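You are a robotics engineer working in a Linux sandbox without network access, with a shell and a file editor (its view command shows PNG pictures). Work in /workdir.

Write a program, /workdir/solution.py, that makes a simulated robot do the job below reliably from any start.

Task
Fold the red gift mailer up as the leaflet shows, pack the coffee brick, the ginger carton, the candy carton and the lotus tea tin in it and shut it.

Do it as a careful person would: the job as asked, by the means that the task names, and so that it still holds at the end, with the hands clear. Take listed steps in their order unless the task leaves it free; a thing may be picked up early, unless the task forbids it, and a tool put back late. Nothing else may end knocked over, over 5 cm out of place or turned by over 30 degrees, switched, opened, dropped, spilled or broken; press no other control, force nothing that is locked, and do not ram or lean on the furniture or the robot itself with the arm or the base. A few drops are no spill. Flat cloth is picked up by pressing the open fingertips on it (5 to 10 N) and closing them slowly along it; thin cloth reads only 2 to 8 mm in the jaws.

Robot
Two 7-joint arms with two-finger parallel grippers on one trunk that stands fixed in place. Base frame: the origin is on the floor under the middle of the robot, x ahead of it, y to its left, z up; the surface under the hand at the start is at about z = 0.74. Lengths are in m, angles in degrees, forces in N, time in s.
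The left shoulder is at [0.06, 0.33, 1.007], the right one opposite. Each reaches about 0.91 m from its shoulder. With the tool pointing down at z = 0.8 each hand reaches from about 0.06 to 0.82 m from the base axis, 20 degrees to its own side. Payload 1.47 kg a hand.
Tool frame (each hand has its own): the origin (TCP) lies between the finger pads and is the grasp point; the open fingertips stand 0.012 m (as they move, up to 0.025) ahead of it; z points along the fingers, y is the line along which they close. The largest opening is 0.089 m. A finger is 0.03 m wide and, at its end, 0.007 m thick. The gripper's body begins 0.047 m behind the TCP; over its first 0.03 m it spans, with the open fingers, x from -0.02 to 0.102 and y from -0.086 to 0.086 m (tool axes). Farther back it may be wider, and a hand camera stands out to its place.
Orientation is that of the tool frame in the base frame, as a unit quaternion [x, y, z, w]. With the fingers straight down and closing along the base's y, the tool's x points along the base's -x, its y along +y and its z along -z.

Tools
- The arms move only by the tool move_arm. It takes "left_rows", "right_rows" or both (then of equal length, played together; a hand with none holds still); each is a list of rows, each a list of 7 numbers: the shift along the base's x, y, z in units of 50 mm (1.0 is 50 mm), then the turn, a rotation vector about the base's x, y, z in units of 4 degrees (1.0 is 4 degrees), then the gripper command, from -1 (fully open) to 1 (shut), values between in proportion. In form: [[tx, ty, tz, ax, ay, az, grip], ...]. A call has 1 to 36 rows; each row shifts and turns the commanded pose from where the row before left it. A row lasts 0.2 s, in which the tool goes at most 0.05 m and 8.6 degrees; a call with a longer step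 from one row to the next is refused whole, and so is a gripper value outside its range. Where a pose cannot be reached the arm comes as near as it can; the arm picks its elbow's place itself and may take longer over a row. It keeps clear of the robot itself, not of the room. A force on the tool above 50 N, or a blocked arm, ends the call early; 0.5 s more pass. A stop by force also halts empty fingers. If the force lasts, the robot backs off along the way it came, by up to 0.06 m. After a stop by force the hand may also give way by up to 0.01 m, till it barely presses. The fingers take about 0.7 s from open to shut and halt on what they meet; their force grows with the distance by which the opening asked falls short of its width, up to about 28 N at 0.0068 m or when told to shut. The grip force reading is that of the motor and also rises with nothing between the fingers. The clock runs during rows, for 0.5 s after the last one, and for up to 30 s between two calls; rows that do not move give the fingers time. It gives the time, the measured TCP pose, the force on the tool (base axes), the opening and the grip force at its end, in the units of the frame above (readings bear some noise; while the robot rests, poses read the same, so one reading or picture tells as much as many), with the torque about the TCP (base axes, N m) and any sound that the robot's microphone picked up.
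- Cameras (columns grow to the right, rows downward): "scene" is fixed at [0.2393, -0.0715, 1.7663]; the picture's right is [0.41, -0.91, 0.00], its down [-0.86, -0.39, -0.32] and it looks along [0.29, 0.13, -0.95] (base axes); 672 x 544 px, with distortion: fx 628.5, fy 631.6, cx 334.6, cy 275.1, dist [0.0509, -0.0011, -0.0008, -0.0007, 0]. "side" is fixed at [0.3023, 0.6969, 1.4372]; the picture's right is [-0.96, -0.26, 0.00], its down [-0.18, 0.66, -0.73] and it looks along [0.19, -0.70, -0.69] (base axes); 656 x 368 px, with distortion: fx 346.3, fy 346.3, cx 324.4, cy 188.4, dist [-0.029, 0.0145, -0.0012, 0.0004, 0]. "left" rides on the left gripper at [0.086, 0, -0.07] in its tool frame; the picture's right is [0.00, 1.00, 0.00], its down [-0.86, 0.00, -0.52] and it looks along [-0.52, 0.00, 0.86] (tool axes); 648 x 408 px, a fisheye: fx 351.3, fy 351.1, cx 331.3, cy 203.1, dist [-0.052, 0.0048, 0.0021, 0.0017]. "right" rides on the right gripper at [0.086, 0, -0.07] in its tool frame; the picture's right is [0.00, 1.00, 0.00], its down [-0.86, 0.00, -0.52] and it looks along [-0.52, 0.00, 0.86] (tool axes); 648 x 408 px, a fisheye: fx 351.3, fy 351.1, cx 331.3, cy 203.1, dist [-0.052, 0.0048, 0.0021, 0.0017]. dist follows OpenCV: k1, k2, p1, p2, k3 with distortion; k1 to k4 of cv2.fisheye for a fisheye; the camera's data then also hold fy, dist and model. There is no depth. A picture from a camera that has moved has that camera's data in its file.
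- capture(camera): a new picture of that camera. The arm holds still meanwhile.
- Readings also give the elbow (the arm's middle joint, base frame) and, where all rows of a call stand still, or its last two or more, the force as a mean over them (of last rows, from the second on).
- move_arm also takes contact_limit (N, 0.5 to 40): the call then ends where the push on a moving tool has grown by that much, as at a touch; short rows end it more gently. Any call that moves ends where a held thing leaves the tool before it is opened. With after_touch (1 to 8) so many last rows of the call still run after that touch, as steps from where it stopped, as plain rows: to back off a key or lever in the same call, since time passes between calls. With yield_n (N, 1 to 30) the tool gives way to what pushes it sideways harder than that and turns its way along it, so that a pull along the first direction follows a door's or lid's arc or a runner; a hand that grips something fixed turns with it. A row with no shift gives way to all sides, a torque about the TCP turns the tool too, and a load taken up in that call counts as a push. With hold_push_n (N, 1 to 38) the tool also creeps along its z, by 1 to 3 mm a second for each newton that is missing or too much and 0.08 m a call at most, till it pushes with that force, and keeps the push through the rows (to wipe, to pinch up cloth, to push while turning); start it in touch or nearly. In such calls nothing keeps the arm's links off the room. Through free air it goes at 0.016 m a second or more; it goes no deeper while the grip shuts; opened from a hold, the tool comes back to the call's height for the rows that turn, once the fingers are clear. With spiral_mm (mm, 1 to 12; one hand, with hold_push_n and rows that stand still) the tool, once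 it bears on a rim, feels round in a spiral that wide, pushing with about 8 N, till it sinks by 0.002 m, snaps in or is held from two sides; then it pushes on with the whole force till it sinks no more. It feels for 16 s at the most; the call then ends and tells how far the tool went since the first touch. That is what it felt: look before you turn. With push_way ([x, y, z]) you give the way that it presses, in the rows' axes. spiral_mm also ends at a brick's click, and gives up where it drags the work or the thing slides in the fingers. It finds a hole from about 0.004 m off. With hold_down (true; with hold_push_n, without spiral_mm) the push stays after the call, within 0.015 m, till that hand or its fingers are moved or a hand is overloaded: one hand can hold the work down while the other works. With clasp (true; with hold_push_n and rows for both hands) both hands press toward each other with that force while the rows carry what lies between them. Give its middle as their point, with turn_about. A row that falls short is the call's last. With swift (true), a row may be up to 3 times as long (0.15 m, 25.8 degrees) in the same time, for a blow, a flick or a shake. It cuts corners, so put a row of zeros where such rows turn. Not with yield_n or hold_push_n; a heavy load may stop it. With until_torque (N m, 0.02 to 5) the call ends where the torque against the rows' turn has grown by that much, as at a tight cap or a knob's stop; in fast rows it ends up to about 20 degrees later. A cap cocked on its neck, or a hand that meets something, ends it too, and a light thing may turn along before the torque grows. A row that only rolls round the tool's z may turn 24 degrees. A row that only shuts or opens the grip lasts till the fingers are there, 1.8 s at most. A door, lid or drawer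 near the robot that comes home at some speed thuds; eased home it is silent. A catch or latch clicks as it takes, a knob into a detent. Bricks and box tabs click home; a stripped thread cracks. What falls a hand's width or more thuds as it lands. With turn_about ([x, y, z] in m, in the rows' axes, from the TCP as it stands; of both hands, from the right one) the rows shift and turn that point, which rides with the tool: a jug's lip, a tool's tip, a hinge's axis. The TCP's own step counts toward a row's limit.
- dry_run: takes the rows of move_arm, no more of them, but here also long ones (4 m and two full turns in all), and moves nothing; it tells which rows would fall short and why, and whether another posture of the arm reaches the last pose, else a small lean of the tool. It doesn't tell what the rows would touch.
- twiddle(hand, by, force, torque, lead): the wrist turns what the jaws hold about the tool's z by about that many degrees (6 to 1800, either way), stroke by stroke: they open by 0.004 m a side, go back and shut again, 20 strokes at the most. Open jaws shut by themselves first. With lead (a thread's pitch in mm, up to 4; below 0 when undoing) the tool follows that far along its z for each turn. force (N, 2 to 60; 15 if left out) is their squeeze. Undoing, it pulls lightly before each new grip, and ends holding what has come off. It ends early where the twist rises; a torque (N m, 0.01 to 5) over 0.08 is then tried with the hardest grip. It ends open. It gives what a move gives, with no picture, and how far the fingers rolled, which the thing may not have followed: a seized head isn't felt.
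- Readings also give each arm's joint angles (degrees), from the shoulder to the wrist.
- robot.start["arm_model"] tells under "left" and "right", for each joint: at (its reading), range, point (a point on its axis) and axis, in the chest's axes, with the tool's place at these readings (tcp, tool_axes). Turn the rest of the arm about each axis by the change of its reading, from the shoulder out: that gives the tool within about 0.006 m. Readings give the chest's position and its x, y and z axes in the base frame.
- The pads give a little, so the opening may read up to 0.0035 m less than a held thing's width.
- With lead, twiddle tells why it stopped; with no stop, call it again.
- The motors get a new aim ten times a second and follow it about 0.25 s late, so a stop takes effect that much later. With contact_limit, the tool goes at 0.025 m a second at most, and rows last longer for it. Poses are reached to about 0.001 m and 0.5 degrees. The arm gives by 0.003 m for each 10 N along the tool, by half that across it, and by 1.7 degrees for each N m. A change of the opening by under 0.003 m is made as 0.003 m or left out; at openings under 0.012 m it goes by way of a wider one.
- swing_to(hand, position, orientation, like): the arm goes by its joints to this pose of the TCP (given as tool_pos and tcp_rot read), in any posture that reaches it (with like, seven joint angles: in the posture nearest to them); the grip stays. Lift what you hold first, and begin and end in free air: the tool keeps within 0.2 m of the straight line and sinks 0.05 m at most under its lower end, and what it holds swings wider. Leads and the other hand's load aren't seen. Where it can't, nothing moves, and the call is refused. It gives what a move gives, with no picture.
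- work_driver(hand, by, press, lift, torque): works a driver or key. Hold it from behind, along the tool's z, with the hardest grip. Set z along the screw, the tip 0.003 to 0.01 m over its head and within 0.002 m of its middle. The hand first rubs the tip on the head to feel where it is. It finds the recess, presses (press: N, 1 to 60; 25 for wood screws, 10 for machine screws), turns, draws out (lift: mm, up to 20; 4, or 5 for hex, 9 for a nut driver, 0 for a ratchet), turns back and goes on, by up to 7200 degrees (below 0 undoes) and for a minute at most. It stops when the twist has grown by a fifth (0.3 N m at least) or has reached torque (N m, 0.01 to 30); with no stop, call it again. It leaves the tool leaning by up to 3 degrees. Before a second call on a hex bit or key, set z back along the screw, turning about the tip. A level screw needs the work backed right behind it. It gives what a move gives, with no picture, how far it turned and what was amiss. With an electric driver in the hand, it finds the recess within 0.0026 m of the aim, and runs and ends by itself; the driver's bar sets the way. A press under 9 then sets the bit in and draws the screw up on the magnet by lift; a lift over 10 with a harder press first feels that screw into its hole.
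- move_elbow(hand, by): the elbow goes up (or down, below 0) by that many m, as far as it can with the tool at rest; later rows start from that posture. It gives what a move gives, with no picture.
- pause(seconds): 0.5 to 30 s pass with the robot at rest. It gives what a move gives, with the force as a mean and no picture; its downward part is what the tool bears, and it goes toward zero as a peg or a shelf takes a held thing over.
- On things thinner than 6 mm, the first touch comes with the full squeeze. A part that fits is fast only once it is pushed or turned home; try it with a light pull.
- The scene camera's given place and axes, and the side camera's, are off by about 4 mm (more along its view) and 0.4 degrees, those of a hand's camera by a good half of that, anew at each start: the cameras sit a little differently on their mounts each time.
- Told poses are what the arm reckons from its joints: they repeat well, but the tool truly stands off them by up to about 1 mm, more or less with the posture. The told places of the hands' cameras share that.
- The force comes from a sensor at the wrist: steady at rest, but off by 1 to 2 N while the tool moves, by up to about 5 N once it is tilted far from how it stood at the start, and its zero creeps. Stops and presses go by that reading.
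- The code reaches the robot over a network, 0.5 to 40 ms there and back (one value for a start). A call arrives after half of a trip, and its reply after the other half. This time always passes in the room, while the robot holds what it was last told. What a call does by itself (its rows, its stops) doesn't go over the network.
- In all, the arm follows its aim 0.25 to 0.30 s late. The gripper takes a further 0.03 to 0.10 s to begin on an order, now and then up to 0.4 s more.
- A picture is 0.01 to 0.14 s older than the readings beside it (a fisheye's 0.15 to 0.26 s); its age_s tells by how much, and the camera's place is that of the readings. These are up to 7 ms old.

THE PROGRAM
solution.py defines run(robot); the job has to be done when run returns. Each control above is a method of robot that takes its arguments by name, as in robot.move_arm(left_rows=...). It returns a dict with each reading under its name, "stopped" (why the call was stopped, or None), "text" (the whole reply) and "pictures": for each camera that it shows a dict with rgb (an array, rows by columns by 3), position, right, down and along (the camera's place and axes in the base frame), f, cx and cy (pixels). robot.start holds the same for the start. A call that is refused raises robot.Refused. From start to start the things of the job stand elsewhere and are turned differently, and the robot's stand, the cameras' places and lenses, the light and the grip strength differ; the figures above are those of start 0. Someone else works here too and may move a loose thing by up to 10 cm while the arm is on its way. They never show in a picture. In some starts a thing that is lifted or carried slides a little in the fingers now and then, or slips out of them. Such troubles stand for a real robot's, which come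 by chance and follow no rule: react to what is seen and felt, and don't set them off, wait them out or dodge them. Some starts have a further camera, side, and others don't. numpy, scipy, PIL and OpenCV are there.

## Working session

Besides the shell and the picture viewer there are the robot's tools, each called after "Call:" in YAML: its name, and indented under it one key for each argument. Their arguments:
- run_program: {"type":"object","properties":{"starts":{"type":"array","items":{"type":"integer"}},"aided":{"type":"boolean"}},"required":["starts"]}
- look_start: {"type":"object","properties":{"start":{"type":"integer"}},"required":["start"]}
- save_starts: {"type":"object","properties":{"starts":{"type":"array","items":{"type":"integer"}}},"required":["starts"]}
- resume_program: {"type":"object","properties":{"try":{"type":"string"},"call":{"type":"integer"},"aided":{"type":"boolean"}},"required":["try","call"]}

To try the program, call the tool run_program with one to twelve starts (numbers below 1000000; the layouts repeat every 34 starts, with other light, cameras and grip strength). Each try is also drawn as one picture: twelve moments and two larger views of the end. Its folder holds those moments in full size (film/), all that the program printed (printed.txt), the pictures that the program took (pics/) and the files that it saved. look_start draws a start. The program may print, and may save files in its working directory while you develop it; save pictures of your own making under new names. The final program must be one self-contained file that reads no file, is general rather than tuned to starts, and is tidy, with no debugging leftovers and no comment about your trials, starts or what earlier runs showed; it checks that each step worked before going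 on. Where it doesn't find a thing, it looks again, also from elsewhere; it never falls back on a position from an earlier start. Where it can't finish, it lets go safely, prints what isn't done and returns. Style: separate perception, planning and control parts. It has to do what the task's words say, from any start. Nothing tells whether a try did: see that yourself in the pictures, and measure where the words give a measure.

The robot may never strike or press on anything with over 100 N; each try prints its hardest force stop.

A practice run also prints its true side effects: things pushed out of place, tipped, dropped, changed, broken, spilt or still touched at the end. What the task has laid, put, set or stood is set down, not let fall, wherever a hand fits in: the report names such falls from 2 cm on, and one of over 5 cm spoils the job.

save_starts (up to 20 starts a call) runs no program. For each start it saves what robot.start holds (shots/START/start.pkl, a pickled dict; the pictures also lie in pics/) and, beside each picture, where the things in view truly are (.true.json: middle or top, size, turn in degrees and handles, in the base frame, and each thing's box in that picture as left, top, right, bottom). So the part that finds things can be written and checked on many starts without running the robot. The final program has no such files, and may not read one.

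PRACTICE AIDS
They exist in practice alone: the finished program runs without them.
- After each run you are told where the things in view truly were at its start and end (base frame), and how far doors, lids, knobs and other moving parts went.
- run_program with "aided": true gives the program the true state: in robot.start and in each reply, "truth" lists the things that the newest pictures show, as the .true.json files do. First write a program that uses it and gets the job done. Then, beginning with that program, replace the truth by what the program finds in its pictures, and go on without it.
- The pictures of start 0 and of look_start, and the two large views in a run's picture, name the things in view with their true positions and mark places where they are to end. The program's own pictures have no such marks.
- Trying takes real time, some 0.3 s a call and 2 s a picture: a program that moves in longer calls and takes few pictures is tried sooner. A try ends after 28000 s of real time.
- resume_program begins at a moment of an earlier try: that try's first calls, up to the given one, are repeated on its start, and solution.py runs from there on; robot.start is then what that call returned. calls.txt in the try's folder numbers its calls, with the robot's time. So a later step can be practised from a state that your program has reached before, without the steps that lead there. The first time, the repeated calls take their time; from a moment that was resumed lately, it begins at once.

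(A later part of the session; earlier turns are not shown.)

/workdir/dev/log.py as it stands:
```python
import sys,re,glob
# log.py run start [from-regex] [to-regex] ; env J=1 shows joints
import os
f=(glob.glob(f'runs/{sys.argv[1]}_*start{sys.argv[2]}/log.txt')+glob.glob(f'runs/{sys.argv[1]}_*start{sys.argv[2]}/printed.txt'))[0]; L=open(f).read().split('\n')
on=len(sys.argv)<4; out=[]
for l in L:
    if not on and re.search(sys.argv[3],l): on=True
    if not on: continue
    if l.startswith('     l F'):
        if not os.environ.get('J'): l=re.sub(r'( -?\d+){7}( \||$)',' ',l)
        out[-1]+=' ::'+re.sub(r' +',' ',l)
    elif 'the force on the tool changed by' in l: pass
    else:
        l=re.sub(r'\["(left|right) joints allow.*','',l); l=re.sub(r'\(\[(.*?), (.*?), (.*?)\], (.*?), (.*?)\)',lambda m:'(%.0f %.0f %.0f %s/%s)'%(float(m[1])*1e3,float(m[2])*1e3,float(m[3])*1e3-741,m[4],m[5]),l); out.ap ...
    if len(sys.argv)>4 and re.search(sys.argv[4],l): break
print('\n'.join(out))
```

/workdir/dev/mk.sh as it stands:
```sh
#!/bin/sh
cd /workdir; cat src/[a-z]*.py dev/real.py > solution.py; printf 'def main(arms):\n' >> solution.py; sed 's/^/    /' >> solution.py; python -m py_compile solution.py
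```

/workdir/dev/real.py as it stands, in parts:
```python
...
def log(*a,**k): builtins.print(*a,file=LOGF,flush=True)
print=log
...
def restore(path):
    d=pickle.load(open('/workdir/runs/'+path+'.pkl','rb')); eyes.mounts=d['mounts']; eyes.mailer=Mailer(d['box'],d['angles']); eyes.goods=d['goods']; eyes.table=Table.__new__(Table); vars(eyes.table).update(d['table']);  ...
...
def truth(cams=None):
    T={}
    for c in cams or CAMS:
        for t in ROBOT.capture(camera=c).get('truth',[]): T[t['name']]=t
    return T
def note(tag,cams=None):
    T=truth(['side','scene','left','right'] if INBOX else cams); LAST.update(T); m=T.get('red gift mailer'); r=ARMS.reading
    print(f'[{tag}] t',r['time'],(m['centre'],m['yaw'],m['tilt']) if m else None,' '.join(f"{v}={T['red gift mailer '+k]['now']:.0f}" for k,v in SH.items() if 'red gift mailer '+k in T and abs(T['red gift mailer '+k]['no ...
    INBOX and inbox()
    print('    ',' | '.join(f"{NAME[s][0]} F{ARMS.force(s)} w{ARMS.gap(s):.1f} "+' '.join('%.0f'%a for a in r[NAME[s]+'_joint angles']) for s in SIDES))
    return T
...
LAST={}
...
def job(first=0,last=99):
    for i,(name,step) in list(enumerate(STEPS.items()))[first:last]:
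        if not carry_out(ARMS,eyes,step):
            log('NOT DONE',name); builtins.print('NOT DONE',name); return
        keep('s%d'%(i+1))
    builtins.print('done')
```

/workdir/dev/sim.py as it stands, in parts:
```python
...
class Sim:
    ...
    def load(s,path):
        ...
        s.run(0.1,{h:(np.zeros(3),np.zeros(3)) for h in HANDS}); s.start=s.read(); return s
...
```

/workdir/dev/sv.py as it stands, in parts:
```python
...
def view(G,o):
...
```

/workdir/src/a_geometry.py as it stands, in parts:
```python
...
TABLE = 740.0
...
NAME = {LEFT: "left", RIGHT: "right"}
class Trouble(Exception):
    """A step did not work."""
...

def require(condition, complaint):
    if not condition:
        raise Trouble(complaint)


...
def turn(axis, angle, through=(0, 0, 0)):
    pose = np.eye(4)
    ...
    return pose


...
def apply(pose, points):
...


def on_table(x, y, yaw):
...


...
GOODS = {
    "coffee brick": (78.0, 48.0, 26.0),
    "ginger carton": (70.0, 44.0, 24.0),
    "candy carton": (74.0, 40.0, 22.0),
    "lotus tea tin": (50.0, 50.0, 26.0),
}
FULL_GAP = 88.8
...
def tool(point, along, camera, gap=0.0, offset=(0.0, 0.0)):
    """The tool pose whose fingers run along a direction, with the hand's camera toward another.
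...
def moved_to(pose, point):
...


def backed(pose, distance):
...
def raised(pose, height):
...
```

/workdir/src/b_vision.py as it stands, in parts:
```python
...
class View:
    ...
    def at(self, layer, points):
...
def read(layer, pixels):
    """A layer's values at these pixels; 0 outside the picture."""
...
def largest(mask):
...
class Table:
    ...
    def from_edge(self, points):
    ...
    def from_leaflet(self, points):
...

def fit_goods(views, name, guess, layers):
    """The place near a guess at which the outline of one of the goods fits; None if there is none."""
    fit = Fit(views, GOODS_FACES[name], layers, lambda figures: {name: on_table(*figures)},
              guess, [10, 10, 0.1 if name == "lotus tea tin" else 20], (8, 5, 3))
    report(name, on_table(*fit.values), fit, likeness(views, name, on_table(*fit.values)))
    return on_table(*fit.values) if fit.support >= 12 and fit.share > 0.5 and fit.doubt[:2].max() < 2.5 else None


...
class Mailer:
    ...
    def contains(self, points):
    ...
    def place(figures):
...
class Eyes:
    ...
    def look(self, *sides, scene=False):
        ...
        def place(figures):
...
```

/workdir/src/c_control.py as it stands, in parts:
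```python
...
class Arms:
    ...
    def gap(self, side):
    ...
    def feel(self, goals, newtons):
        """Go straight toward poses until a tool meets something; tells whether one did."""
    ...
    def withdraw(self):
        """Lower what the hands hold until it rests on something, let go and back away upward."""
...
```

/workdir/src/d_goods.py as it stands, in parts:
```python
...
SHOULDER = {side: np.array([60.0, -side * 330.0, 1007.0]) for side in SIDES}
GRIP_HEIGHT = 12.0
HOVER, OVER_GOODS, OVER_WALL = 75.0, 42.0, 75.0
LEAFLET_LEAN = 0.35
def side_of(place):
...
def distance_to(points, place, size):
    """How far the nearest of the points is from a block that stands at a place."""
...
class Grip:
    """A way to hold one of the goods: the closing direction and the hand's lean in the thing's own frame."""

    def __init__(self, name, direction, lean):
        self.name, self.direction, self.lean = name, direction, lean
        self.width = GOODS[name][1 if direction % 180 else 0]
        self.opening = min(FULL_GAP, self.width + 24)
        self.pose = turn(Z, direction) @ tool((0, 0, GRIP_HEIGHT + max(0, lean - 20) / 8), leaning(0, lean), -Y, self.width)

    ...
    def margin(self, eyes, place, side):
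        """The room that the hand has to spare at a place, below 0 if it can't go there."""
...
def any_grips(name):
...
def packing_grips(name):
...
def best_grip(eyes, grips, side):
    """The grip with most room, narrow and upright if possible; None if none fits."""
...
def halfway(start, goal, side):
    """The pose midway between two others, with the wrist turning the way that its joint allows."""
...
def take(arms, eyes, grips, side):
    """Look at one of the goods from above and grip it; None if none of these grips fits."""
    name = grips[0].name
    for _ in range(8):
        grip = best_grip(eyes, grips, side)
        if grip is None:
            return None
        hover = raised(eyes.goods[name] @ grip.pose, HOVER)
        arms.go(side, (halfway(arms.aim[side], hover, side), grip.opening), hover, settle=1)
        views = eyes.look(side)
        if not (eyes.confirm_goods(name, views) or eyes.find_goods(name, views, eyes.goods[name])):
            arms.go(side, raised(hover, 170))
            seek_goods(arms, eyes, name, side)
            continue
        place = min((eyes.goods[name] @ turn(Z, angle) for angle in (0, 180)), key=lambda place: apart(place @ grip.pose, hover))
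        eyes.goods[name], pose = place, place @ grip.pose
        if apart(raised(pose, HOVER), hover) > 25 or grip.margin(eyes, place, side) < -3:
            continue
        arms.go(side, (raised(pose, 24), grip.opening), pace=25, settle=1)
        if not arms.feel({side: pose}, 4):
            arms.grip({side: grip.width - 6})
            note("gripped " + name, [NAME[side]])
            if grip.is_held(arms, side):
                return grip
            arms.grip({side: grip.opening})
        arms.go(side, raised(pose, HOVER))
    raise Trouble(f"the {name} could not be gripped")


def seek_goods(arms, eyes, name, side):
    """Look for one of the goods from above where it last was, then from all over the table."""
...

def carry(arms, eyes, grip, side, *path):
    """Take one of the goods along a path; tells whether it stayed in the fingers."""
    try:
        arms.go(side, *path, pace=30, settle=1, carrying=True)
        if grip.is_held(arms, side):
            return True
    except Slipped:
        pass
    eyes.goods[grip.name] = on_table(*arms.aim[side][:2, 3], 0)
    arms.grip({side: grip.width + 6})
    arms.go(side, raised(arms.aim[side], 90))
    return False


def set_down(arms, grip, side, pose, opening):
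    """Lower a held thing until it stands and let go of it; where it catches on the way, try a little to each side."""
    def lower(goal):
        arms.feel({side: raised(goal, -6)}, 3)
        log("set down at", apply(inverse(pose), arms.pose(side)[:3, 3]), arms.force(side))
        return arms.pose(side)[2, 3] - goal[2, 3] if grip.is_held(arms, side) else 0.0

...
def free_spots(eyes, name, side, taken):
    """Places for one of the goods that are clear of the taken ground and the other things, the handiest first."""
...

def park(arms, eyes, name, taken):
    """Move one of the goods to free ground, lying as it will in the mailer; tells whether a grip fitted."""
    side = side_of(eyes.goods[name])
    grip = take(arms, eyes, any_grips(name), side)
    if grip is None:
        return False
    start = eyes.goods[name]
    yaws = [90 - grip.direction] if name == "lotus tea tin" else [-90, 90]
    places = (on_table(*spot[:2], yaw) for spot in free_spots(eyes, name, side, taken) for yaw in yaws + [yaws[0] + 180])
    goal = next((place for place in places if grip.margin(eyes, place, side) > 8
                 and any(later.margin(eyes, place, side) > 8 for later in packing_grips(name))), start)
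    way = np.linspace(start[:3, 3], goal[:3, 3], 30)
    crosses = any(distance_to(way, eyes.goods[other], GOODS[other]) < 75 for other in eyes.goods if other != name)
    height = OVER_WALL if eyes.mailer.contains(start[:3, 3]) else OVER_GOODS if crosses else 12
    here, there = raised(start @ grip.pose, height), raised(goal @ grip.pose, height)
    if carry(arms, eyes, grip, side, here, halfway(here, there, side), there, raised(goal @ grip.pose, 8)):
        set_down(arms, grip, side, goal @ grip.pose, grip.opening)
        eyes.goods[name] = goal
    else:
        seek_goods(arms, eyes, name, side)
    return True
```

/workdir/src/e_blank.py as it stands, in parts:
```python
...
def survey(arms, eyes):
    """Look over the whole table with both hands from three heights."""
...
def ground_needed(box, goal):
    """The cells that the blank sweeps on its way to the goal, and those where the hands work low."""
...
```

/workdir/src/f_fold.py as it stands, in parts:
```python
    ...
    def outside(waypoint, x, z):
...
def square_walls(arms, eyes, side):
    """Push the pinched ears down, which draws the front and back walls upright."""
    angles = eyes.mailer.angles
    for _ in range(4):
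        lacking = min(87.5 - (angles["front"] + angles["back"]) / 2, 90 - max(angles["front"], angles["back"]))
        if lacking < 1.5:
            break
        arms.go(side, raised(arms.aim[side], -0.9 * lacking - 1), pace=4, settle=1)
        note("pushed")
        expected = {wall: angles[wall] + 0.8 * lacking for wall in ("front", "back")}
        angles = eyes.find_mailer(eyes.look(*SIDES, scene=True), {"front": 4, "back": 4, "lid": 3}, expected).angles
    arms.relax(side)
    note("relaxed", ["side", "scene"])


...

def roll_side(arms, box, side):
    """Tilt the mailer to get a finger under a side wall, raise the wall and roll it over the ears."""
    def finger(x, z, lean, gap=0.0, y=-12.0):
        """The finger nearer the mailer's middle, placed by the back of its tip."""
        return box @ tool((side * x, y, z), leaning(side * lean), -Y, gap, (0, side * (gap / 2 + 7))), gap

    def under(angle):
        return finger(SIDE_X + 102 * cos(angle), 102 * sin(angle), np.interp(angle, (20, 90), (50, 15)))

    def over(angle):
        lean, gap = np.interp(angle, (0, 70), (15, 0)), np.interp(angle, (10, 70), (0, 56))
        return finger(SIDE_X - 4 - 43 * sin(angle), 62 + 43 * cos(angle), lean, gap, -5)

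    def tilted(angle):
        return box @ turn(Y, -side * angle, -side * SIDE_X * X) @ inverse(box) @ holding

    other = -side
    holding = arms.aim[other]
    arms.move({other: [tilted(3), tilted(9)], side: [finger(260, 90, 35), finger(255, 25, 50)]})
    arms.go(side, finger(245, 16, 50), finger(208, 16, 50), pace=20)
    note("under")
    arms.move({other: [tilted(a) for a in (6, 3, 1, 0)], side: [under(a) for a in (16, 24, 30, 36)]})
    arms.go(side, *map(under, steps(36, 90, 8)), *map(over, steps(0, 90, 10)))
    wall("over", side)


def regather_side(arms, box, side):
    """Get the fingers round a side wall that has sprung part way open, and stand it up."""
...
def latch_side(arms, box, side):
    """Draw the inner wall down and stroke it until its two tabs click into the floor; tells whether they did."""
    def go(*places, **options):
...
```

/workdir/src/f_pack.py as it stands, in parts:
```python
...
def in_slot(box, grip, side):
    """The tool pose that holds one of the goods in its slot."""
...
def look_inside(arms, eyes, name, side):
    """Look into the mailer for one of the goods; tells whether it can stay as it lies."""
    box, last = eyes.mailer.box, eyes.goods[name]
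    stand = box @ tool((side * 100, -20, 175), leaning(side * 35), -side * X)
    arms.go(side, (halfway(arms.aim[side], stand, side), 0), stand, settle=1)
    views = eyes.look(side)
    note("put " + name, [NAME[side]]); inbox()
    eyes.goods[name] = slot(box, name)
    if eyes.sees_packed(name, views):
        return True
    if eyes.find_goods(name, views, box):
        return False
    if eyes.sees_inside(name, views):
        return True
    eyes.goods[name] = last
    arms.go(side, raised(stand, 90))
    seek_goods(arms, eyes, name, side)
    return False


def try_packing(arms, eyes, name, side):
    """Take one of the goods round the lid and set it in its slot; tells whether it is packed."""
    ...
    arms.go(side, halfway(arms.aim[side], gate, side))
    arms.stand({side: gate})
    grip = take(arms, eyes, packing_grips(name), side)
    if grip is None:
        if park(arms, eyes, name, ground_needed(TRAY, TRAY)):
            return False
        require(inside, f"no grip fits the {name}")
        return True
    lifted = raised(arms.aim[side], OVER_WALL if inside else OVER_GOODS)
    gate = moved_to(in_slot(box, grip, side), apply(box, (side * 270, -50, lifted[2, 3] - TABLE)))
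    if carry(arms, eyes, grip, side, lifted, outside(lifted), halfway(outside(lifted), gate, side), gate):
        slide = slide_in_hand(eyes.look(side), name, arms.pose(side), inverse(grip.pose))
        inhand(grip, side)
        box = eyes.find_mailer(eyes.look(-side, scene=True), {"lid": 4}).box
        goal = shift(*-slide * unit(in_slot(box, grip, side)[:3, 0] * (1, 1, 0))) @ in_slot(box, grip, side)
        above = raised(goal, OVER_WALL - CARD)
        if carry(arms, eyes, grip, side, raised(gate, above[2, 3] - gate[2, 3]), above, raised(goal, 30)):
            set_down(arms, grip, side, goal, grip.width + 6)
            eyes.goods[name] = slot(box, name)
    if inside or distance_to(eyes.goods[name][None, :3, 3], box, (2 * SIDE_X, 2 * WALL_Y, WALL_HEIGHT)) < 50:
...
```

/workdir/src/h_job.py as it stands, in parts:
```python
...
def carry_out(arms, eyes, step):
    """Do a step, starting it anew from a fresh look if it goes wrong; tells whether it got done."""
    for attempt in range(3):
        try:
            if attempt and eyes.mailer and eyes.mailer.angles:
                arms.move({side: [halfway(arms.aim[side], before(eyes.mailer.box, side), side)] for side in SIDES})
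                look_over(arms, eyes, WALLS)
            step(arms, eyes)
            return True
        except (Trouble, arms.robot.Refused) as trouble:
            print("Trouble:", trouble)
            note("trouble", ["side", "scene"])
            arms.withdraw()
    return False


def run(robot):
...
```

View /workdir/view/t1.png

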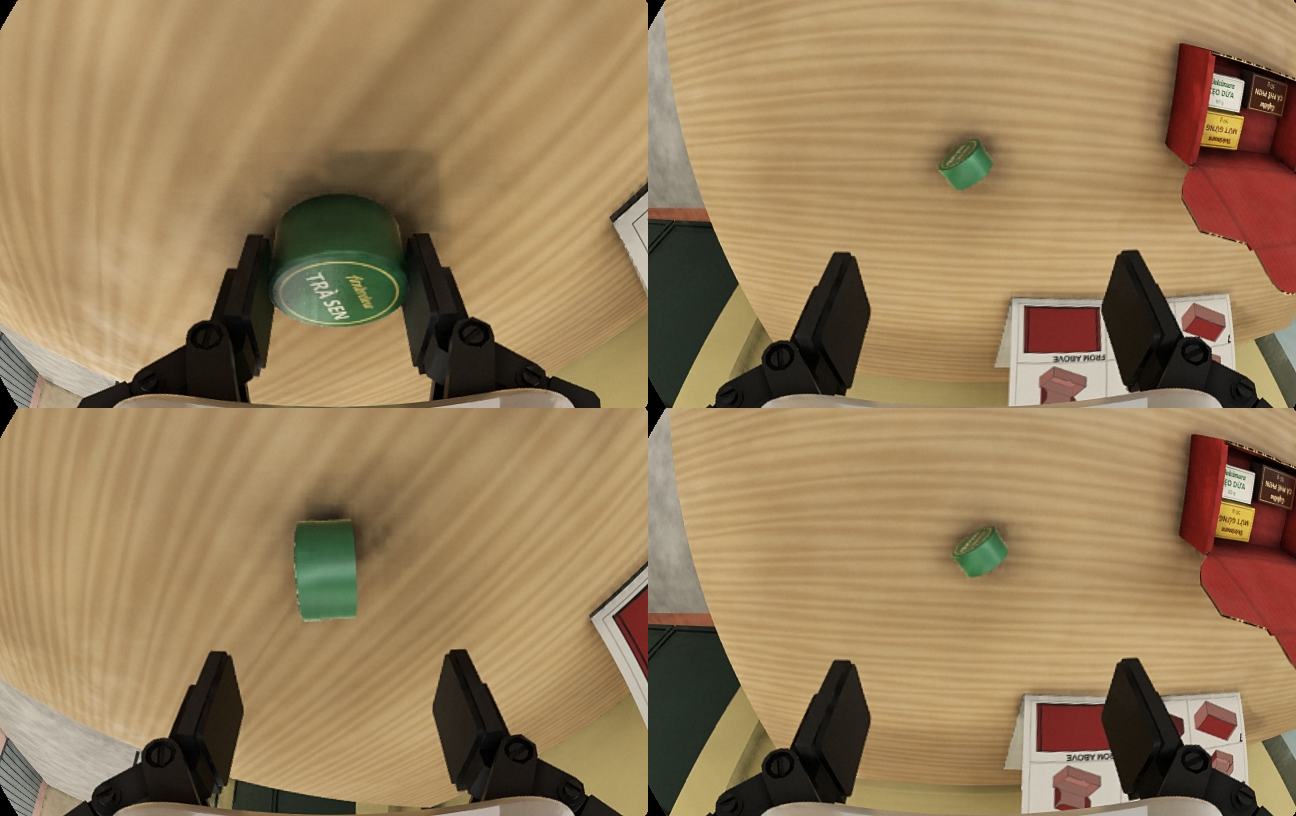

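```bash
cd /workdir; python - <<'E'
import re,glob,numpy as np
rows=[]
for f in glob.glob('runs/06[15]_*/log.txt'):
    for l in open(f):
        m=re.match(r'\s+see (coffee brick|ginger carton|candy carton|lotus tea tin) \[(.*?)\] err \[(.*?)\] n (\d+) ([\d.]+) like ([\d.]+)',l)
        if m:
            e=np.array(m[3].split(),float); rows.append((m[1],np.hypot(*e[:2]),abs(e[2]),int(m[4]),float(m[5]),float(m[6]),f.split('/')[1]))
for n in ('coffee brick','ginger carton','candy carton','lotus tea tin'):
    g=[r for r in rows if r[0]==n and r[1]<5 and r[2]<5 and not(r[6]=='065_start21' and 'tin' in n)]
    print(n,len(g),'share pct',np.percentile([r[4] for r in g],[0,2,5,10,50]).round(2),'n pct',np.percentile([r[3] for r in g],[0,2,5,10,50]))
    print('   low',[(r[6][4:],r[3],r[4],round(r[1],1)) for r in g if r[4]<0.72])
    print('   bad accepted',[(r[6][4:],r[3],r[4],r[5],round(r[1],1),r[2]) for r in rows if r[0]==n and (r[1]>=5 or r[2]>=5) and r[3]>=12 and r[4]>0.5 and r[6]!='065_start21'][:12])
E
cat src/e_blank.py
```

```text
coffee brick 99 share pct [0.52 0.61 0.63 0.69 0.84] n pct [22.   26.96 28.   29.   45.  ]
   low [('start37', 131, 0.69, np.float64(1.0)), ('start60', 30, 0.71, np.float64(1.5)), ('start46', 26, 0.52, np.float64(0.3)), ('start55', 28, 0.7, np.float64(2.5)), ('start46', 31, 0.65, np.float64(0.9)), ('start63', 41, 0.63, np.float64(2.5)), ('start54', 28, 0.7, np.float64(2.2)), ('start50', 29, 0.62, np.float64(1.1)), ('start50', 31, 0.69, np.float64(1.0)), ('start50', 29, 0.67, np.float64(2.6)), ('start49', 49, 0.64, np.float64(0.8)), ('start49', 27, 0.63, np.float64(3.2)), ('start57', 28, 0.61, np.float64(0.4)), ('start61', 28, 0.62, np.float64(1.6)), ('start66', 73, 0.59, np.float64(3.3)), ('start3', 33, 0.69, np.float64(1.5))]
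   bad accepted [('start50', 42, 0.95, 0.76, np.float64(1120.4), np.float64(84.9))]
ginger carton 103 share pct [0.54 0.58 0.61 0.62 0.76] n pct [22.  25.  25.1 26.2 42. ]
   low [('start52', 25, 0.64, np.float64(1.0)), ('start37', 28, 0.62, np.float64(2.1)), ('start61', 181, 0.67, np.float64(0.7)), ('start62', 103, 0.61, np.float64(1.3)), ('start62', 25, 0.54, np.float64(1.6)), ('start62', 26, 0.65, np.float64(0.9)), ('start62', 26, 0.65, np.float64(0.9)), ('start62', 27, 0.59, np.float64(1.3)), ('start62', 31, 0.67, np.float64(1.4)), ('start62', 29, 0.62, np.float64(1.2)), ('start62', 28, 0.7, np.float64(0.5)), ('start62', 28, 0.61, np.float64(2.1)), ('start62', 28, 0.7, np.float64(0.4)), ('start62', 28, 0.7, np.float64(0.4)), ('start62', 31, 0.67, np.float64(1.8)), ('start62', 30, 0.64, np.float64(2.5)), ('start62', 28, 0.65, np.float64(0.7)), ('start55', 133, 0.71, np.float64(1.4)), ('start55', 111, 0.65, np.float64(2.5)), ('start63', 25, 0.61, np.float64(1.3)), ('start63', 22, 0.58, np.float64(1.2)), ('start63', 172, 0.68, np.float64(0.3)), ('start63', 64, 0.67, np.float64(0.8)), ('start63', 26, 0.58, np.float64(2.6)), ('start54', 23, 0.59, np.float64(4.5)), ('start63', 28, 0.7, np.float64(0.7)), ('start54', 26, 0.63, np.float64(2.9)), ('start50', 91, 0.7, np.float64(1.3)), ('start58', 155, 0.63, np.float64(4.7)), ('start58', 155, 0.63, np.float64(2.5)), ('start58', 26, 0.63, np.float64(1.9)), ('start21', 25, 0.69, np.float64(1.1)), ('start21', 115, 0.66, np.float64(2.1)), ('start61', 163, 0.62, np.float64(1.8))]
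   bad accepted [('start49', 112, 0.83, 1.0, np.float64(5.1), np.float64(1.4))]
candy carton 75 share pct [0.63 0.68 0.7  0.72 0.83] n pct [29.  30.  31.7 33.  77. ]
   low [('start61', 32, 0.7, np.float64(1.6)), ('start60', 140, 0.71, np.float64(0.8)), ('start62', 32, 0.7, np.float64(1.7)), ('start60', 131, 0.67, np.float64(1.5)), ('start54', 179, 0.71, np.float64(1.2)), ('start54', 30, 0.7, np.float64(1.6)), ('start50', 29, 0.63, np.float64(3.0))]
   bad accepted []
lotus tea tin 68 share pct [0.64 0.67 0.7  0.73 0.82] n pct [ 27.    27.68  29.    31.7  134.  ]
   low [('start52', 27, 0.69, np.float64(1.1)), ('start62', 130, 0.69, np.float64(1.3)), ('start63', 120, 0.71, np.float64(1.3)), ('start54', 29, 0.66, np.float64(4.1)), ('start50', 27, 0.64, np.float64(2.7))]
   bad accepted [('start54', 22, 0.67, 0.64, np.float64(10.3), np.float64(0.0)), ('start54', 14, 0.74, 0.88, np.float64(11.2), np.float64(0.0)), ('start54', 19, 0.61, 0.61, np.float64(8.5), np.float64(0.0)), ('start54', 20, 0.67, 0.63, np.float64(8.1), np.float64(0.0)), ('start54', 20, 0.65, 0.63, np.float64(8.7), np.float64(0.0)), ('start54', 16, 0.57, 0.64, np.float64(7.4), np.float64(0.0)), ('start54', 20, 0.61, 0.64, np.float64(8.6), np.float64(0.0)), ('start54', 20, 0.67, 0.65, np.float64(9.3), np.float64(0.0)), ('start54', 21, 0.7, 0.64, np.float64(9.1), np.float64(0.0)), ('start54', 12, 0.67, 0.83, np.float64(11.5), np.float64(0.0)), ('start58', 145, 0.85, 1.0, np.float64(5.1), np.float64(0.0))]


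# ======================================================================================
# Planning: making room and laying the blank straight
# ======================================================================================

FACING = on_table(0, 0, -90)
PIVOT = np.array([0.0, 45.0, 0.0])
TURNING_RADIUS = 253.0
TRAY = on_table(500, 0, -90)
PACKING = on_table(535, 0, -90)


def overview(side):
    return FACING @ tool((side * 260, 420, 370), leaning(0, 10), -Y, FULL_GAP)


def survey(arms, eyes):
    """Look over the whole table with both hands from three heights."""
    arms.move({side: [(overview(side), FULL_GAP)] for side in SIDES})
    arms.stand({side: overview(side) for side in SIDES})
    views = eyes.look(*SIDES, scene=True)
    for stand in (lambda side: tool((side * 240, 520, 300), leaning(side * 28), -side * X, FULL_GAP),
                  lambda side: tool((side * 170, 480, 240), -Z, (side * 0.35, -0.94, 0), FULL_GAP)):
        arms.move({side: [FACING @ stand(side)] for side in SIDES}, settle=1)
        views += eyes.look(*SIDES)
    eyes.read_table(views)
    for name in GOODS:
        if name not in eyes.goods:
            seek_goods(arms, eyes, name, RIGHT)


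def working_place(table):
    """Where the blank lies straight before the robot, on the table and free to turn past the leaflet."""
    edge = GRID[np.argmax(table.from_edge(GRID[:, 0] * (1, 0, 1)) > 0), 0, 0]
    x = max(edge + 135, 420)
    while table.from_leaflet(apply(on_table(x, 0, -90), PIVOT[None]))[0] < TURNING_RADIUS + 15:
        x -= CELL
    return on_table(x, 0, -90)


def next_stroke(box, goal):
    """Where one stroke takes the blank: first to the goal's turning point, then round it."""
    pivot = apply(goal, PIVOT)
    angle = wrap(yaw_of(goal) - yaw_of(box))
    angle *= 1 / np.ceil(abs(angle) / 62 + 1e-9) if np.linalg.norm(apply(box, PIVOT) - pivot) < 35 else 0
    return on_table(*pivot[:2], yaw_of(box) + angle) @ shift(*-PIVOT)


def between(box, goal, share):
    return blend(box @ shift(*PIVOT), goal @ shift(*PIVOT), share) @ shift(*-PIVOT)


def ground_needed(box, goal):
    """The cells that the blank sweeps on its way to the goal, and those where the hands work low."""
    ground = np.zeros(GRID.shape[:2], np.uint8)

    def cover_with(corners):
        cv2.fillPoly(ground, [np.round(cells_of(corners)[:, ::-1]).astype(np.int32)], 1)

    while apart(box, goal) > 1:
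        stroke = next_stroke(box, goal)
        for share in np.linspace(0, 1, 12):
            for face in MAILER_FACES[::2]:
                cover_with(apply(between(box, stroke, share), face.border))
        box = stroke
    for frame, half, near, far in ((goal, 245, -120, 290), (TRAY, 245, -120, 125), (TRAY, 360, -50, 15)):
        cover_with(apply(frame, [(-half, near, 0), (half, near, 0), (half, far, 0), (-half, far, 0)]))
    return ground > 0


def in_the_way(eyes, name, ground):
    cells = GRID[ground]
    return distance_to(cells, eyes.goods[name], GOODS[name]) < 12


def clear_ground(arms, eyes, ground):
    """Park the goods that lie on ground which is needed."""
    for _ in range(3):
        for name in GOODS:
            if name in eyes.goods and in_the_way(eyes, name, ground):
                side = side_of(eyes.goods[name])
                park(arms, eyes, name, ground)
                arms.go(side, raised(arms.aim[side], 60))
    if any(in_the_way(eyes, name, ground) for name in eyes.goods):
        raise Trouble("the goods could not be moved out of the way")


def slide_blank(arms, eyes, goal):
    """Press two fingertips on the blank and draw it one stroke toward the goal."""
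    def fingers(places, z):
        middle = yaw_of(between(box, stroke, 0.5))
        return {side: [(on_table(*apply(place, PIVOT)[:2], yaw_of(place) - middle - 90)
                        @ tool((side * 125, 0, z), leaning(side * 8), (-side * 0.5, -0.87, 0)), 0) for place in places]
                for side in SIDES}

    box = eyes.mailer.box
    stroke = next_stroke(box, goal)
    arms.grip(dict.fromkeys(SIDES, 0))
    arms.stand({side: path[0][0] for side, path in fingers([box], 170).items()})
    box = eyes.find_mailer(eyes.look(*SIDES, scene=True)).box
    if apart(box, goal) < 16:
        return True
    stroke = next_stroke(box, goal)
    arms.move(fingers([box], 12))
    arms.move(fingers([box], CARD - 1.5), pace=6, settle=1)
    note("pressing", ["scene"])
    arms.move(fingers([between(box, stroke, share) for share in steps(0, 1.1, 0.1)], CARD - 1.5), pace=14, spin_pace=5, settle=1)
    note("drawn", ["scene"])
    arms.move(fingers([between(box, stroke, 1.1)], 40))
    eyes.mailer = Mailer(stroke)
    return False


def lay_blank(arms, eyes):
    for side in sorted(SIDES, key=lambda side: side * arms.pose(side)[1, 3], reverse=True):
        for posture in (ELBOW_UP, ELBOW_OUT):
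            arms.swing(side, FACING @ tool((side * 300, 520, 350), -Z, -side * X), posture)
    survey(arms, eyes)
    goal = working_place(eyes.table)
    log("goal", goal[:2, 3])
    clear_ground(arms, eyes, ground_needed(eyes.mailer.box, goal))
    if not any(slide_blank(arms, eyes, goal) for _ in range(16)):
        raise Trouble("the blank could not be laid straight")
    survey(arms, eyes)
```

```bash
cd /workdir; python dev/log.py 065 54 'KEPT s7' 'KEPT s8' | cut -c1-170 | head -50; python - <<'E'
import pickle
R=pickle.load(open('/workdir/runs/065_start54/survey.pkl','rb'))
last=None
for r in R:
    t=r['truth'].get('lotus tea tin')
    if r['t']>600 and t and t!=last: print(r['t'],r['cam'],t); last=t
E
```

```text
KEPT s7 624.3
 see lotus tea tin [ 694.6 -305.9 0. ] err [ 1.6 -0.9 0. ] n 34 0.85 like 0.55
[gripped lotus tea tin] t 634.6 (534 -2 0 -91.0/0) Ro=90 Rt=89 Ri=90 Lo=90 Lt=90 Li=90 rf=90 rb=90 :: l F[ 0. -0.3 -0.1] w0.0 r F[ 0. -0.3 -0.4] w49.6 
 >> 636.6 stopped in row 7 (right hand): the held thing left the tool; the commanded pose is now the measured one
 see lotus tea tin [ 611.7 -321.5 0. ] err [ 8.7 -5.5 0. ] n 22 0.67 like 0.64
 see lotus tea tin [ 610.1 -324.7 0. ] err [ 7.1 -8.7 0. ] n 14 0.74 like 0.88
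[gripped lotus tea tin] t 653.0 (534 -2 0 -91.0/0) Ro=90 Rt=89 Ri=90 Lo=90 Lt=90 Li=90 rf=90 rb=90 :: l F[-0. -0.4 0. ] w0.0 r F[-0.1 -0.2 -0.3] w50.9 
 >> 654.5 stopped in row 5 (right hand): the held thing left the tool; the commanded pose is now the measured one
 see lotus tea tin [ 625.8 -311.5 0. ] err [ 7.8 -3.5 0. ] n 19 0.61 like 0.61
 see lotus tea tin [ 626.8 -316. 0. ] err [ 8.8 -8. 0. ] n 8 0.53 like 0.79
 see lotus tea tin [ 625.6 -318.9 -0. ] err [ 7.6 -10.9 0. ] n 9 0.53 like 0.82
 see lotus tea tin [ 624.8 -312.4 0. ] err [ 6.8 -4.4 0. ] n 20 0.67 like 0.63
 see lotus tea tin [ 627. -315.7 0. ] err [ 9. -7.7 0. ] n 8 0.53 like 0.77
 see lotus tea tin [ 625.4 -319.2 -0. ] err [ 7.4 -11.2 0. ] n 9 0.53 like 0.85
 see lotus tea tin [ 625.1 -313. 0. ] err [ 7.1 -5. 0. ] n 20 0.65 like 0.63
 see lotus tea tin [ 626. -315.1 0. ] err [ 8. -7.1 0. ] n 9 0.56 like 0.81
 see lotus tea tin [ 624.8 -318.9 -0. ] err [ 6.8 -10.9 0. ] n 10 0.59 like 0.84
 see lotus tea tin [ 624.3 -311.8 0. ] err [ 6.3 -3.8 0. ] n 16 0.57 like 0.64
 see lotus tea tin [ 626. -315.1 -0. ] err [ 8. -7.1 0. ] n 10 0.67 like 0.85
 see lotus tea tin [ 625.2 -321.6 0. ] err [ 7.2 -13.6 0. ] n 11 0.79 like 0.91
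 see lotus tea tin [ 625.1 -312.8 0. ] err [ 7.1 -4.8 0. ] n 20 0.61 like 0.64
 see lotus tea tin [ 625.6 -317.2 0. ] err [ 7.6 -9.2 0. ] n 9 0.56 like 0.89
 see lotus tea tin [ 625. -319.1 -0. ] err [ 7. -11.1 0. ] n 11 0.61 like 0.83
 see lotus tea tin [ 625.5 -313.5 0. ] err [ 7.5 -5.5 0. ] n 20 0.67 like 0.65
 see lotus tea tin [ 626.2 -315.4 0. ] err [ 8.2 -7.4 0. ] n 10 0.67 like 0.83
 see lotus tea tin [ 625.2 -318.5 -0. ] err [ 7.2 -10.5 0. ] n 10 0.62 like 0.85
 see lotus tea tin [ 625.5 -313.1 0. ] err [ 7.5 -5.1 0. ] n 21 0.70 like 0.64
 see lotus tea tin [ 625.9 -314.9 0. ] err [ 7.9 -6.9 0. ] n 9 0.56 like 0.82
 see lotus tea tin [ 624.5 -317.5 -0. ] err [ 6.5 -9.5 0. ] n 12 0.67 like 0.83
[gripped lotus tea tin] t 708.2 (534 -2 0 -91.0/0) Ro=90 Rt=89 Ri=90 Lo=90 Lt=90 Li=90 rf=90 rb=90 :: l F[0. 0. 0.3] w0.0 r F[ 0.2 -0.4 -0.4] w49.6 
 slide [-1.5 -0.1 -0.1 0. ] 6 0.8571428571428571
 inhand lotus tea tin [-5.1 10.1 12.5] yaw 14 tilt 88
 see mailer [536.3 -2.2 -90.9] err [ 2.3 -0.2 0.1] L=-11(?) n 372 0.86
set down at [-0.6 -0.1 -0. ] [ 0. 0.2 -0.3]
[put lotus tea tin] t 724.4 (534 -1 0 -91.0/0) F=89 B=89 L=-11 Ro=90 Rt=89 Ri=90 Lt=90 :: l F[ 0.3 -0.1 0.5] w0.0 r F[-0.2 0.6 -1.3] w0.0 
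 inbox cof [-34.6 -25.6 16. ] 1/0 | gin [36.5 30.6 15. ] 0/0 | can [ 47.3 -16.2 14. ] 0/0 | lot [-49.4 21.1 28. ] -8/88
 packed lotus tea tin red 0.31 like 0.53
 see lotus tea tin [557.4 54.5 0. ] err [1.4 6.5 0. ] n 10 0.50 like 0.59
 inside lotus tea tin 1202.9934
KEPT s8 727.7
607.7 left {'name': 'lotus tea tin', 'centre': [0.693, -0.305, 0.753], 'size': [0.05, 0.05, 0.026], 'yaw': 27.0, 'tilt': 0, 'foot_top_z': [0.74, 0.766]}
640.8 right {'name': 'lotus tea tin', 'centre': [0.603, -0.316, 0.765], 'size': [0.05, 0.05, 0.026], 'yaw': -139.0, 'tilt': 88, 'foot_top_z': [0.729, 0.8]}
659.0 right {'name': 'lotus tea tin', 'centre': [0.618, -0.308, 0.765], 'size': [0.05, 0.05, 0.026], 'yaw': 13.0, 'tilt': 88, 'foot_top_z': [0.738, 0.792]}
711.2 right {'name': 'lotus tea tin', 'centre': [0.478, -0.269, 0.807], 'size': [0.05, 0.05, 0.026], 'yaw': 74.0, 'tilt': 88, 'foot_top_z': [0.78, 0.834]}
724.4 right {'name': 'lotus tea tin', 'centre': [0.556, 0.048, 0.768], 'size': [0.05, 0.05, 0.026], 'yaw': 81.0, 'tilt': 88, 'foot_top_z': [0.739, 0.797]}
832.3 left {'name': 'lotus tea tin', 'centre': [0.557, 0.049, 0.768], 'size': [0.05, 0.05, 0.026], 'yaw': 80.0, 'tilt': 88, 'foot_top_z': [0.739, 0.797]}
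```

```bash
cd /workdir; cp -r src old/src6; python - <<'E'
def sub(path, old, new):
    s=open(path).read(); assert s.count(old)==1,(path,old,s.count(old)); open(path,'w').write(s.replace(old,new))
f='src/f_fold.py'
sub(f,'''        lacking = min(87.5 - (angles["front"] + angles["back"]) / 2, 90 - max(angles["front"], angles["back"]))
        if lacking < 1.5:''','''        lacking = min(89 - (angles["front"] + angles["back"]) / 2, 91.5 - max(angles["front"], angles["back"]))
        if lacking < 1.3:''')
sub(f,'''    for _ in range(4):
        lacking''','''    for _ in range(5):
        lacking''')
sub(f,'''    roll_side(arms, box, side)
    for _ in range(3):
        if latch_side(arms, box, side):
            return
        regather_side(arms, box, side)
    raise Trouble("the tabs of a side wall did not click home")''','''    roll_side(arms, box, side)
    for attempt in range(4):
        with suppress(Trouble):
            if attempt:
                regather_side(arms, box, side)
            if latch_side(arms, box, side):
                return
    raise Stuck("the tabs of a side wall did not click home")''')
sub('src/a_geometry.py','''def require(''','''class Stuck(Trouble):
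    """A step went wrong in a way that starting it anew would not mend."""


def require(''')
sub('src/h_job.py','''            arms.withdraw()
''','''            arms.withdraw()
            if isinstance(trouble, Stuck):
                break
''')
sub('src/b_vision.py','''def fit_goods(views''','''def search_heap(view, name, near, table):
    """Where a patch of a thing's colour shows near a place, with its long way as x; None if there is none."""
    offsets = np.arange(-140, 141, 2.0)
    points = np.stack(np.meshgrid(offsets, offsets, [35]), -1)[:, :, 0] + (*near[:2, 3], TABLE)
    seen = (view.at(view.like[name], points) > 0.5) & (table.from_leaflet(points) > 10) & (table.from_edge(points) > 0)
    patch = points[largest(ndimage.binary_opening(ndimage.binary_closing(seen, iterations=3), iterations=3))]
    log("   heap", name, len(patch), patch.mean(0) if len(patch) else None, LAST.get(name))
    if len(patch) < 150:
        return None
    x, y = np.linalg.eigh(np.cov(patch[:, :2].T))[1][:, 1]
    return on_table(*patch.mean(0)[:2], np.degrees(np.arctan2(y, x)))


def fit_goods(views''')
f='src/d_goods.py'
sub(f,'''HOVER, OVER_GOODS, OVER_WALL = 75.0, 42.0, 75.0''','''HOVER, OVER_TABLE, OVER_GOODS, OVER_WALL = 75.0, 12.0, 42.0, 75.0
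ABOVE_FLAT = 19.5''')
sub(f,'''            arms.go(side, raised(hover, 170))
            seek_goods(arms, eyes, name, side)
''','''            arms.go(side, raised(hover, 170))
            recover(arms, eyes, name, side)
''')
sub(f,'''def carry(arms''','''def carrying_height(eyes, name, *poses):
    """How high one of the goods has to be carried along a way to clear what lies on it."""
    corners = [(*pose[:2, 3], TABLE) for pose in poses]
    way = np.concatenate([np.linspace(start, end, 30) for start, end in zip(corners, corners[1:])])
    crosses = any(distance_to(way, place, GOODS[other]) < 62 for other, place in eyes.goods.items() if other != name)
    return OVER_WALL if eyes.mailer.contains(way[0]) and eyes.mailer.angles else OVER_GOODS if crosses else OVER_TABLE


def carry(arms''')
s=open(f).read(); s=s[:s.index('def park(')]+'''def put_aside(arms, eyes, grip, side, taken):
    """Carry a gripped thing to free ground and set it down as it will lie in the mailer; tells whether it got there."""
    name, start = grip.name, eyes.goods[grip.name]
    yaws = [90 - grip.direction] if name == "lotus tea tin" else [-90, 90]
    places = (on_table(*spot[:2], yaw) for spot in free_spots(eyes, name, side, taken) for yaw in yaws + [yaws[0] + 180])
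    goal = next((place for place in places if grip.margin(eyes, place, side) > 8
                 and any(later.margin(eyes, place, side) > 8 for later in packing_grips(name))), start)
    height = carrying_height(eyes, name, start, goal)
    here, there = raised(start @ grip.pose, height), raised(goal @ grip.pose, height)
    if not carry(arms, eyes, grip, side, here, halfway(here, there, side), there, raised(goal @ grip.pose, 8)):
        return False
    set_down(arms, grip, side, goal @ grip.pose, grip.opening)
    eyes.goods[name] = goal
    return True


def park(arms, eyes, name, taken):
    """Move one of the goods off the taken ground; tells whether a grip fitted."""
    side = side_of(eyes.goods[name])
    grip = take(arms, eyes, any_grips(name), side)
    if grip and not put_aside(arms, eyes, grip, side, taken):
        recover(arms, eyes, name, side)
    return grip is not None


def spot_heap(arms, eyes, name, side):
    """Look straight down on a thing that may lie any way up; None if it isn't near its last place."""
    heap = eyes.goods[name]
    for aside in (50, -46):
        if heap is not None:
            stand = tool((min(heap[0, 3], 660), heap[1, 3] + side * aside, TABLE + 260), -Z, side * Y, FULL_GAP)
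            arms.go(side, (halfway(arms.aim[side], stand, side), FULL_GAP), stand, settle=1)
            heap = search_heap(*eyes.look(side), name, heap, eyes.table)
    return heap


def take_heap(arms, eyes, name, side):
    """Shut the fingers just above the height of flat goods; the grip, if a thing sticks up there."""
    eyes.goods[name] = raised(eyes.goods[name], ABOVE_FLAT)
    grip = best_grip(eyes, [Grip(name, direction, 0) for direction in (90, 270)], side)
    if grip:
        pose = eyes.goods[name] @ grip.pose
        above = raised(pose, 50)
        arms.go(side, (halfway(arms.aim[side], above, side), grip.opening), above, settle=1)
        if not arms.feel({side: pose}, 4):
            arms.grip({side: 0})
            note("probed " + name, [NAME[side]])
            if arms.gap(side) > 12:
                grip.width = arms.gap(side) + 1
                return grip
        arms.go(side, above)
    return None


def tip_over(arms, place, grip, side):
    """Lay a thing that stands on its edge flat, with a rising push of one pad."""
    _, height, thickness = GOODS[grip.name]

    def pad(y, z):
        return place @ turn(Z, grip.direction) @ tool((y, 0, z), -Z, -Y, 80, (0, 40)), 80

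    back = thickness / 2
    arms.go(side, pad(back + 8, height + 20), pad(back + 8, height - 18), settle=1)
    arms.go(side, pad(back, height - 16), pad(back - 8, height - 9), pad(-back - 6, height - 4), pace=4, settle=3)
    arms.go(side, pad(-back, height + 60))


def recover(arms, eyes, name, side):
    """Find one of the goods that slipped or was moved, and lay it flat if it stands on its edge or on another."""
    for _ in range(5):
        heap = spot_heap(arms, eyes, name, side)
        if heap is None:
            seek_goods(arms, eyes, name, side)
            side = side_of(eyes.goods[name])
            continue
        eyes.goods[name] = heap
        grip = take_heap(arms, eyes, name, side)
        if grip is None:
            return seek_goods(arms, eyes, name, side)
        on_edge = grip.width < GOODS[name][2] + 8
        if on_edge:
            eyes.goods[name], grip.pose = heap, raised(grip.pose, ABOVE_FLAT)
        if put_aside(arms, eyes, grip, side, ground_needed(eyes.mailer.box, eyes.mailer.box)) and on_edge:
            tip_over(arms, eyes.goods[name], grip, side)
'''
open(f,'w').write(s)
f='src/f_pack.py'
sub(f,'''    arms.go(side, raised(stand, 90))
    seek_goods(arms, eyes, name, side)''','''    arms.go(side, raised(stand, 90))
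    recover(arms, eyes, name, side)''')
sub(f,'''    lifted = raised(arms.aim[side], OVER_WALL if inside else OVER_GOODS)
    gate = moved_to(in_slot(box, grip, side), apply(box, (side * 270, -50, lifted[2, 3] - TABLE)))
    if carry(arms, eyes, grip, side, lifted, outside(lifted), halfway(outside(lifted), gate, side), gate):
''','''    start = arms.aim[side]
    gate = moved_to(in_slot(box, grip, side), apply(box, (side * 270, -50, start[2, 3] - TABLE)))
    height = carrying_height(eyes, name, start, outside(start), gate)
    way = [raised(pose, height) for pose in (start, outside(start), halfway(outside(start), gate, side), gate)]
    gate = raised(gate, max(height, OVER_GOODS))
    if carry(arms, eyes, grip, side, *way, gate):
''')
sub(f,'''    seek_goods(arms, eyes, name, side)
    return False


def pack''','''    recover(arms, eyes, name, side)
    return False


def pack''')
E
python - <<'E'
import numpy as np
exec(open('/workdir/src/a_geometry.py').read())
p=tool((10,0,30),-Z,-Y,80,(0,40)); print(p.round(1))
E
```

```text
[[ 0.  -1.   0.  50. ]
 [-1.   0.   0.   0. ]
 [ 0.   0.  -1.  45.8]
 [ 0.   0.   0.   1. ]]
```

```bash
cd /workdir; python - <<'E'
def sub(path, old, new):
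    s=open(path).read(); assert s.count(old)==1,(path,old,s.count(old)); open(path,'w').write(s.replace(old,new))
f='src/d_goods.py'
sub(f,"GRIP_HEIGHT = 12.0\n","GRIP_HEIGHT, ABOVE_FLAT = 12.0, 31.5\n")
sub(f,"\nABOVE_FLAT = 19.5","")
sub(f,"def __init__(self, name, direction, lean):","def __init__(self, name, direction, lean, height=GRIP_HEIGHT):")
sub(f,"tool((0, 0, GRIP_HEIGHT + max(0, lean - 20) / 8)","tool((0, 0, height + max(0, lean - 20) / 8)")
sub(f,'''    eyes.goods[name] = raised(eyes.goods[name], ABOVE_FLAT)
    grip = best_grip(eyes, [Grip(name, direction, 0) for direction in (90, 270)], side)''','''    grip = best_grip(eyes, [Grip(name, direction, 0, ABOVE_FLAT) for direction in (90, 270)], side)''')
sub(f,'''        on_edge = grip.width < GOODS[name][2] + 8
        if on_edge:
            eyes.goods[name], grip.pose = heap, raised(grip.pose, ABOVE_FLAT)
''','''        on_edge = grip.width < GOODS[name][2] + 8
''')
sub(f,"arms.feel({side: raised(goal, -6)}, 3)","arms.feel({side: raised(goal, -28)}, 3)")
sub(f,'''    def pad(y, z):
        return place @ turn(Z, grip.direction) @ tool((y, 0, z), -Z, -Y, 80, (0, 40)), 80''','''    def pad(x, z):
        return place @ turn(Z, grip.direction) @ tool((x, 0, z), -Z, -Y, 80, (0, -40)), 80''')
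E
grep -n "KEPT" runs/065_start54/log.txt; grep -n " 624\.3 s\| 636\.6 s\| 63[7-9]\.. s" runs/065_start54/calls.txt; grep -n " 558\.9 s" runs/065_start21/calls.txt
```

```text
34:KEPT laid 101.4
57:KEPT s1 211.0
77:KEPT s2 283.9
107:KEPT s3 369.5
150:KEPT s4 537.8
163:KEPT s5 565.8
176:KEPT s6 592.7
189:KEPT s7 624.3
233:KEPT s8 727.7
257:KEPT s9 809.5
269:KEPT s10 834.6
549:549 624.3 s move_arm
559:559 636.6 s move_arm
560:560 637.7 s move_arm
561:561 638.9 s move_arm
494:494 558.9 s move_arm
```

```bash
cd /workdir; grep -n " 537\.8 s" runs/065_start54/calls.txt; python - <<'E'
import pickle,numpy as np
d=pickle.load(open('/workdir/runs/065_start54/s4.pkl','rb'))
for n,p in d['goods'].items(): print(n,p[:2,3].round(),np.degrees(np.arctan2(p[1,0],p[0,0])).round())
E
sh dev/mk.sh <<'EOF'
restore('065_start54/s4')
def state(tag):
    T=truth(['side','scene','left','right']); log(tag,' | '.join('%s %s %s/%s'%(n[:3],T[n]['centre'],T[n]['yaw'],T[n]['tilt']) for n in GOODS if n in T))
def ready(side):
    gate = eyes.mailer.box @ tool((side * 300, -60, 160), -Z, side * -0.5 * X - Y)
    arms.go(side, halfway(arms.aim[side], gate, side)); arms.stand({side: gate})
def edge(name,dirs):
    side=side_of(eyes.goods[name]); ready(side)
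    g=take(arms,eyes,[Grip(name,d,-25) for d in dirs],side)
    if g is None: log('no grip',name); return
    p=raised(arms.aim[side],40); c=apply(eyes.goods[name],(0,0,GOODS[name][2]/2+40))
    ax=p[:3,1]*np.sign((turn(p[:3,1],10,c)@p)[2,0]-p[2,0])
    arms.go(side,p,*[turn(ax,a,c)@p for a in (20,40,60,80)],settle=1)
    arms.feel({side:raised(arms.aim[side],-45)},2); arms.grip({side:g.opening}); arms.go(side,backed(arms.aim[side],60),pace=15); arms.go(side,raised(arms.aim[side],120))
    state('staged '+name); ready(side)
    recover(arms,eyes,name,side); state('recovered '+name); ready(side)
def stack(name,other):
    side=side_of(eyes.goods[name]); ready(side)
    g=take(arms,eyes,any_grips(name),side)
    p=raised(arms.aim[side],42); q=moved_to(p,(*(eyes.goods[other][:2,3]+(8,10)),p[2,3]))
    arms.go(side,p,q,settle=1); arms.grip({side:g.opening}); arms.go(side,raised(q,90))
    eyes.goods[name]=on_table(*q[:2,3],0); state('stacked '+name)
    recover(arms,eyes,name,side); state('recovered '+name); ready(side)
state('start')
edge('lotus tea tin',range(0,360,30))
edge('candy carton',(0,180))
S=[n for n in GOODS if side_of(eyes.goods[n])==side_of(eyes.goods['ginger carton']) and n!='ginger carton']
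stack('ginger carton',S[0])
S=[n for n in GOODS if side_of(eyes.goods[n])==side_of(eyes.goods['coffee brick']) and n!='coffee brick']
stack('coffee brick',S[0])
job(4,8)
EOF
```

```text
478:478 537.8 s swing_to
479:479 537.8 s capture
coffee brick [490. 418.] 90.0
ginger carton [720. 336.] -0.0
candy carton [ 576. -313.] -89.0
lotus tea tin [ 694. -304.] -0.0
```

```bash
cd /workdir; sed -n 478,486p runs/065_start54/calls.txt; grep -B6 -A3 "KEPT s4" runs/065_start54/log.txt | cut -c1-140
```

```text
478 537.8 s swing_to
479 537.8 s capture
480 537.9 s capture
481 537.9 s capture
482 538.1 s capture
483 538.1 s capture
484 539.3 s move_arm
485 540.5 s move_arm
486 541.4 s swing_to
<seated> 89.5 89.6 89.7 tab x 95.8 z 0.6 ([0.491, 0.003, 0.742], 0) F [ 0.3  0.2 -0.2] w 0.0 tip [-98.6  -4.9  78.4] clicks 4
   see mailer [535.9  -1.4 -90.4] err [ 1.9 -0.4 -0.4] L=-11(-11) n 525 0.88
[tray] t 537.8 ([0.534, -0.001, 0.741], -90.0, 0) L=-11 Ro=90 Rt=89 Ri=90 Lo=90 Lt=90 Li=90
     l F[0.1 0.  0. ] w0.0 -88 65 115 130 -40 74 -134 | r F[-0.2  0.5 -0.9] w29.6 -88 65 115 130 -41 75 -134
   likeliest ('outer', -1) (90, 45, 10) [   0.  -407.2 -697.4]
   likeliest ('outer', 1) (90, 45, 10) [   0.  -414.4 -718.9]
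KEPT s4 537.8
   see coffee brick [491.8 421.2  89.8] err [ 1.8  1.2 -0.2] n 28 0.70 like 0.81
[gripped coffee brick] t 547.3 ([0.534, -0.001, 0.741], -90.0, 0) F=89 L=-11 Ro=90 Rt=89 Ri=90 Lo=90 Lt=90 Li=90
     l F[-0.  -0.1  0.2] w78.1 -97 70 83 138 -90 61 -139 | r F[-0.2  0.3 -0.8] w29.6 -88 65 115 130 -41 75 -134
```

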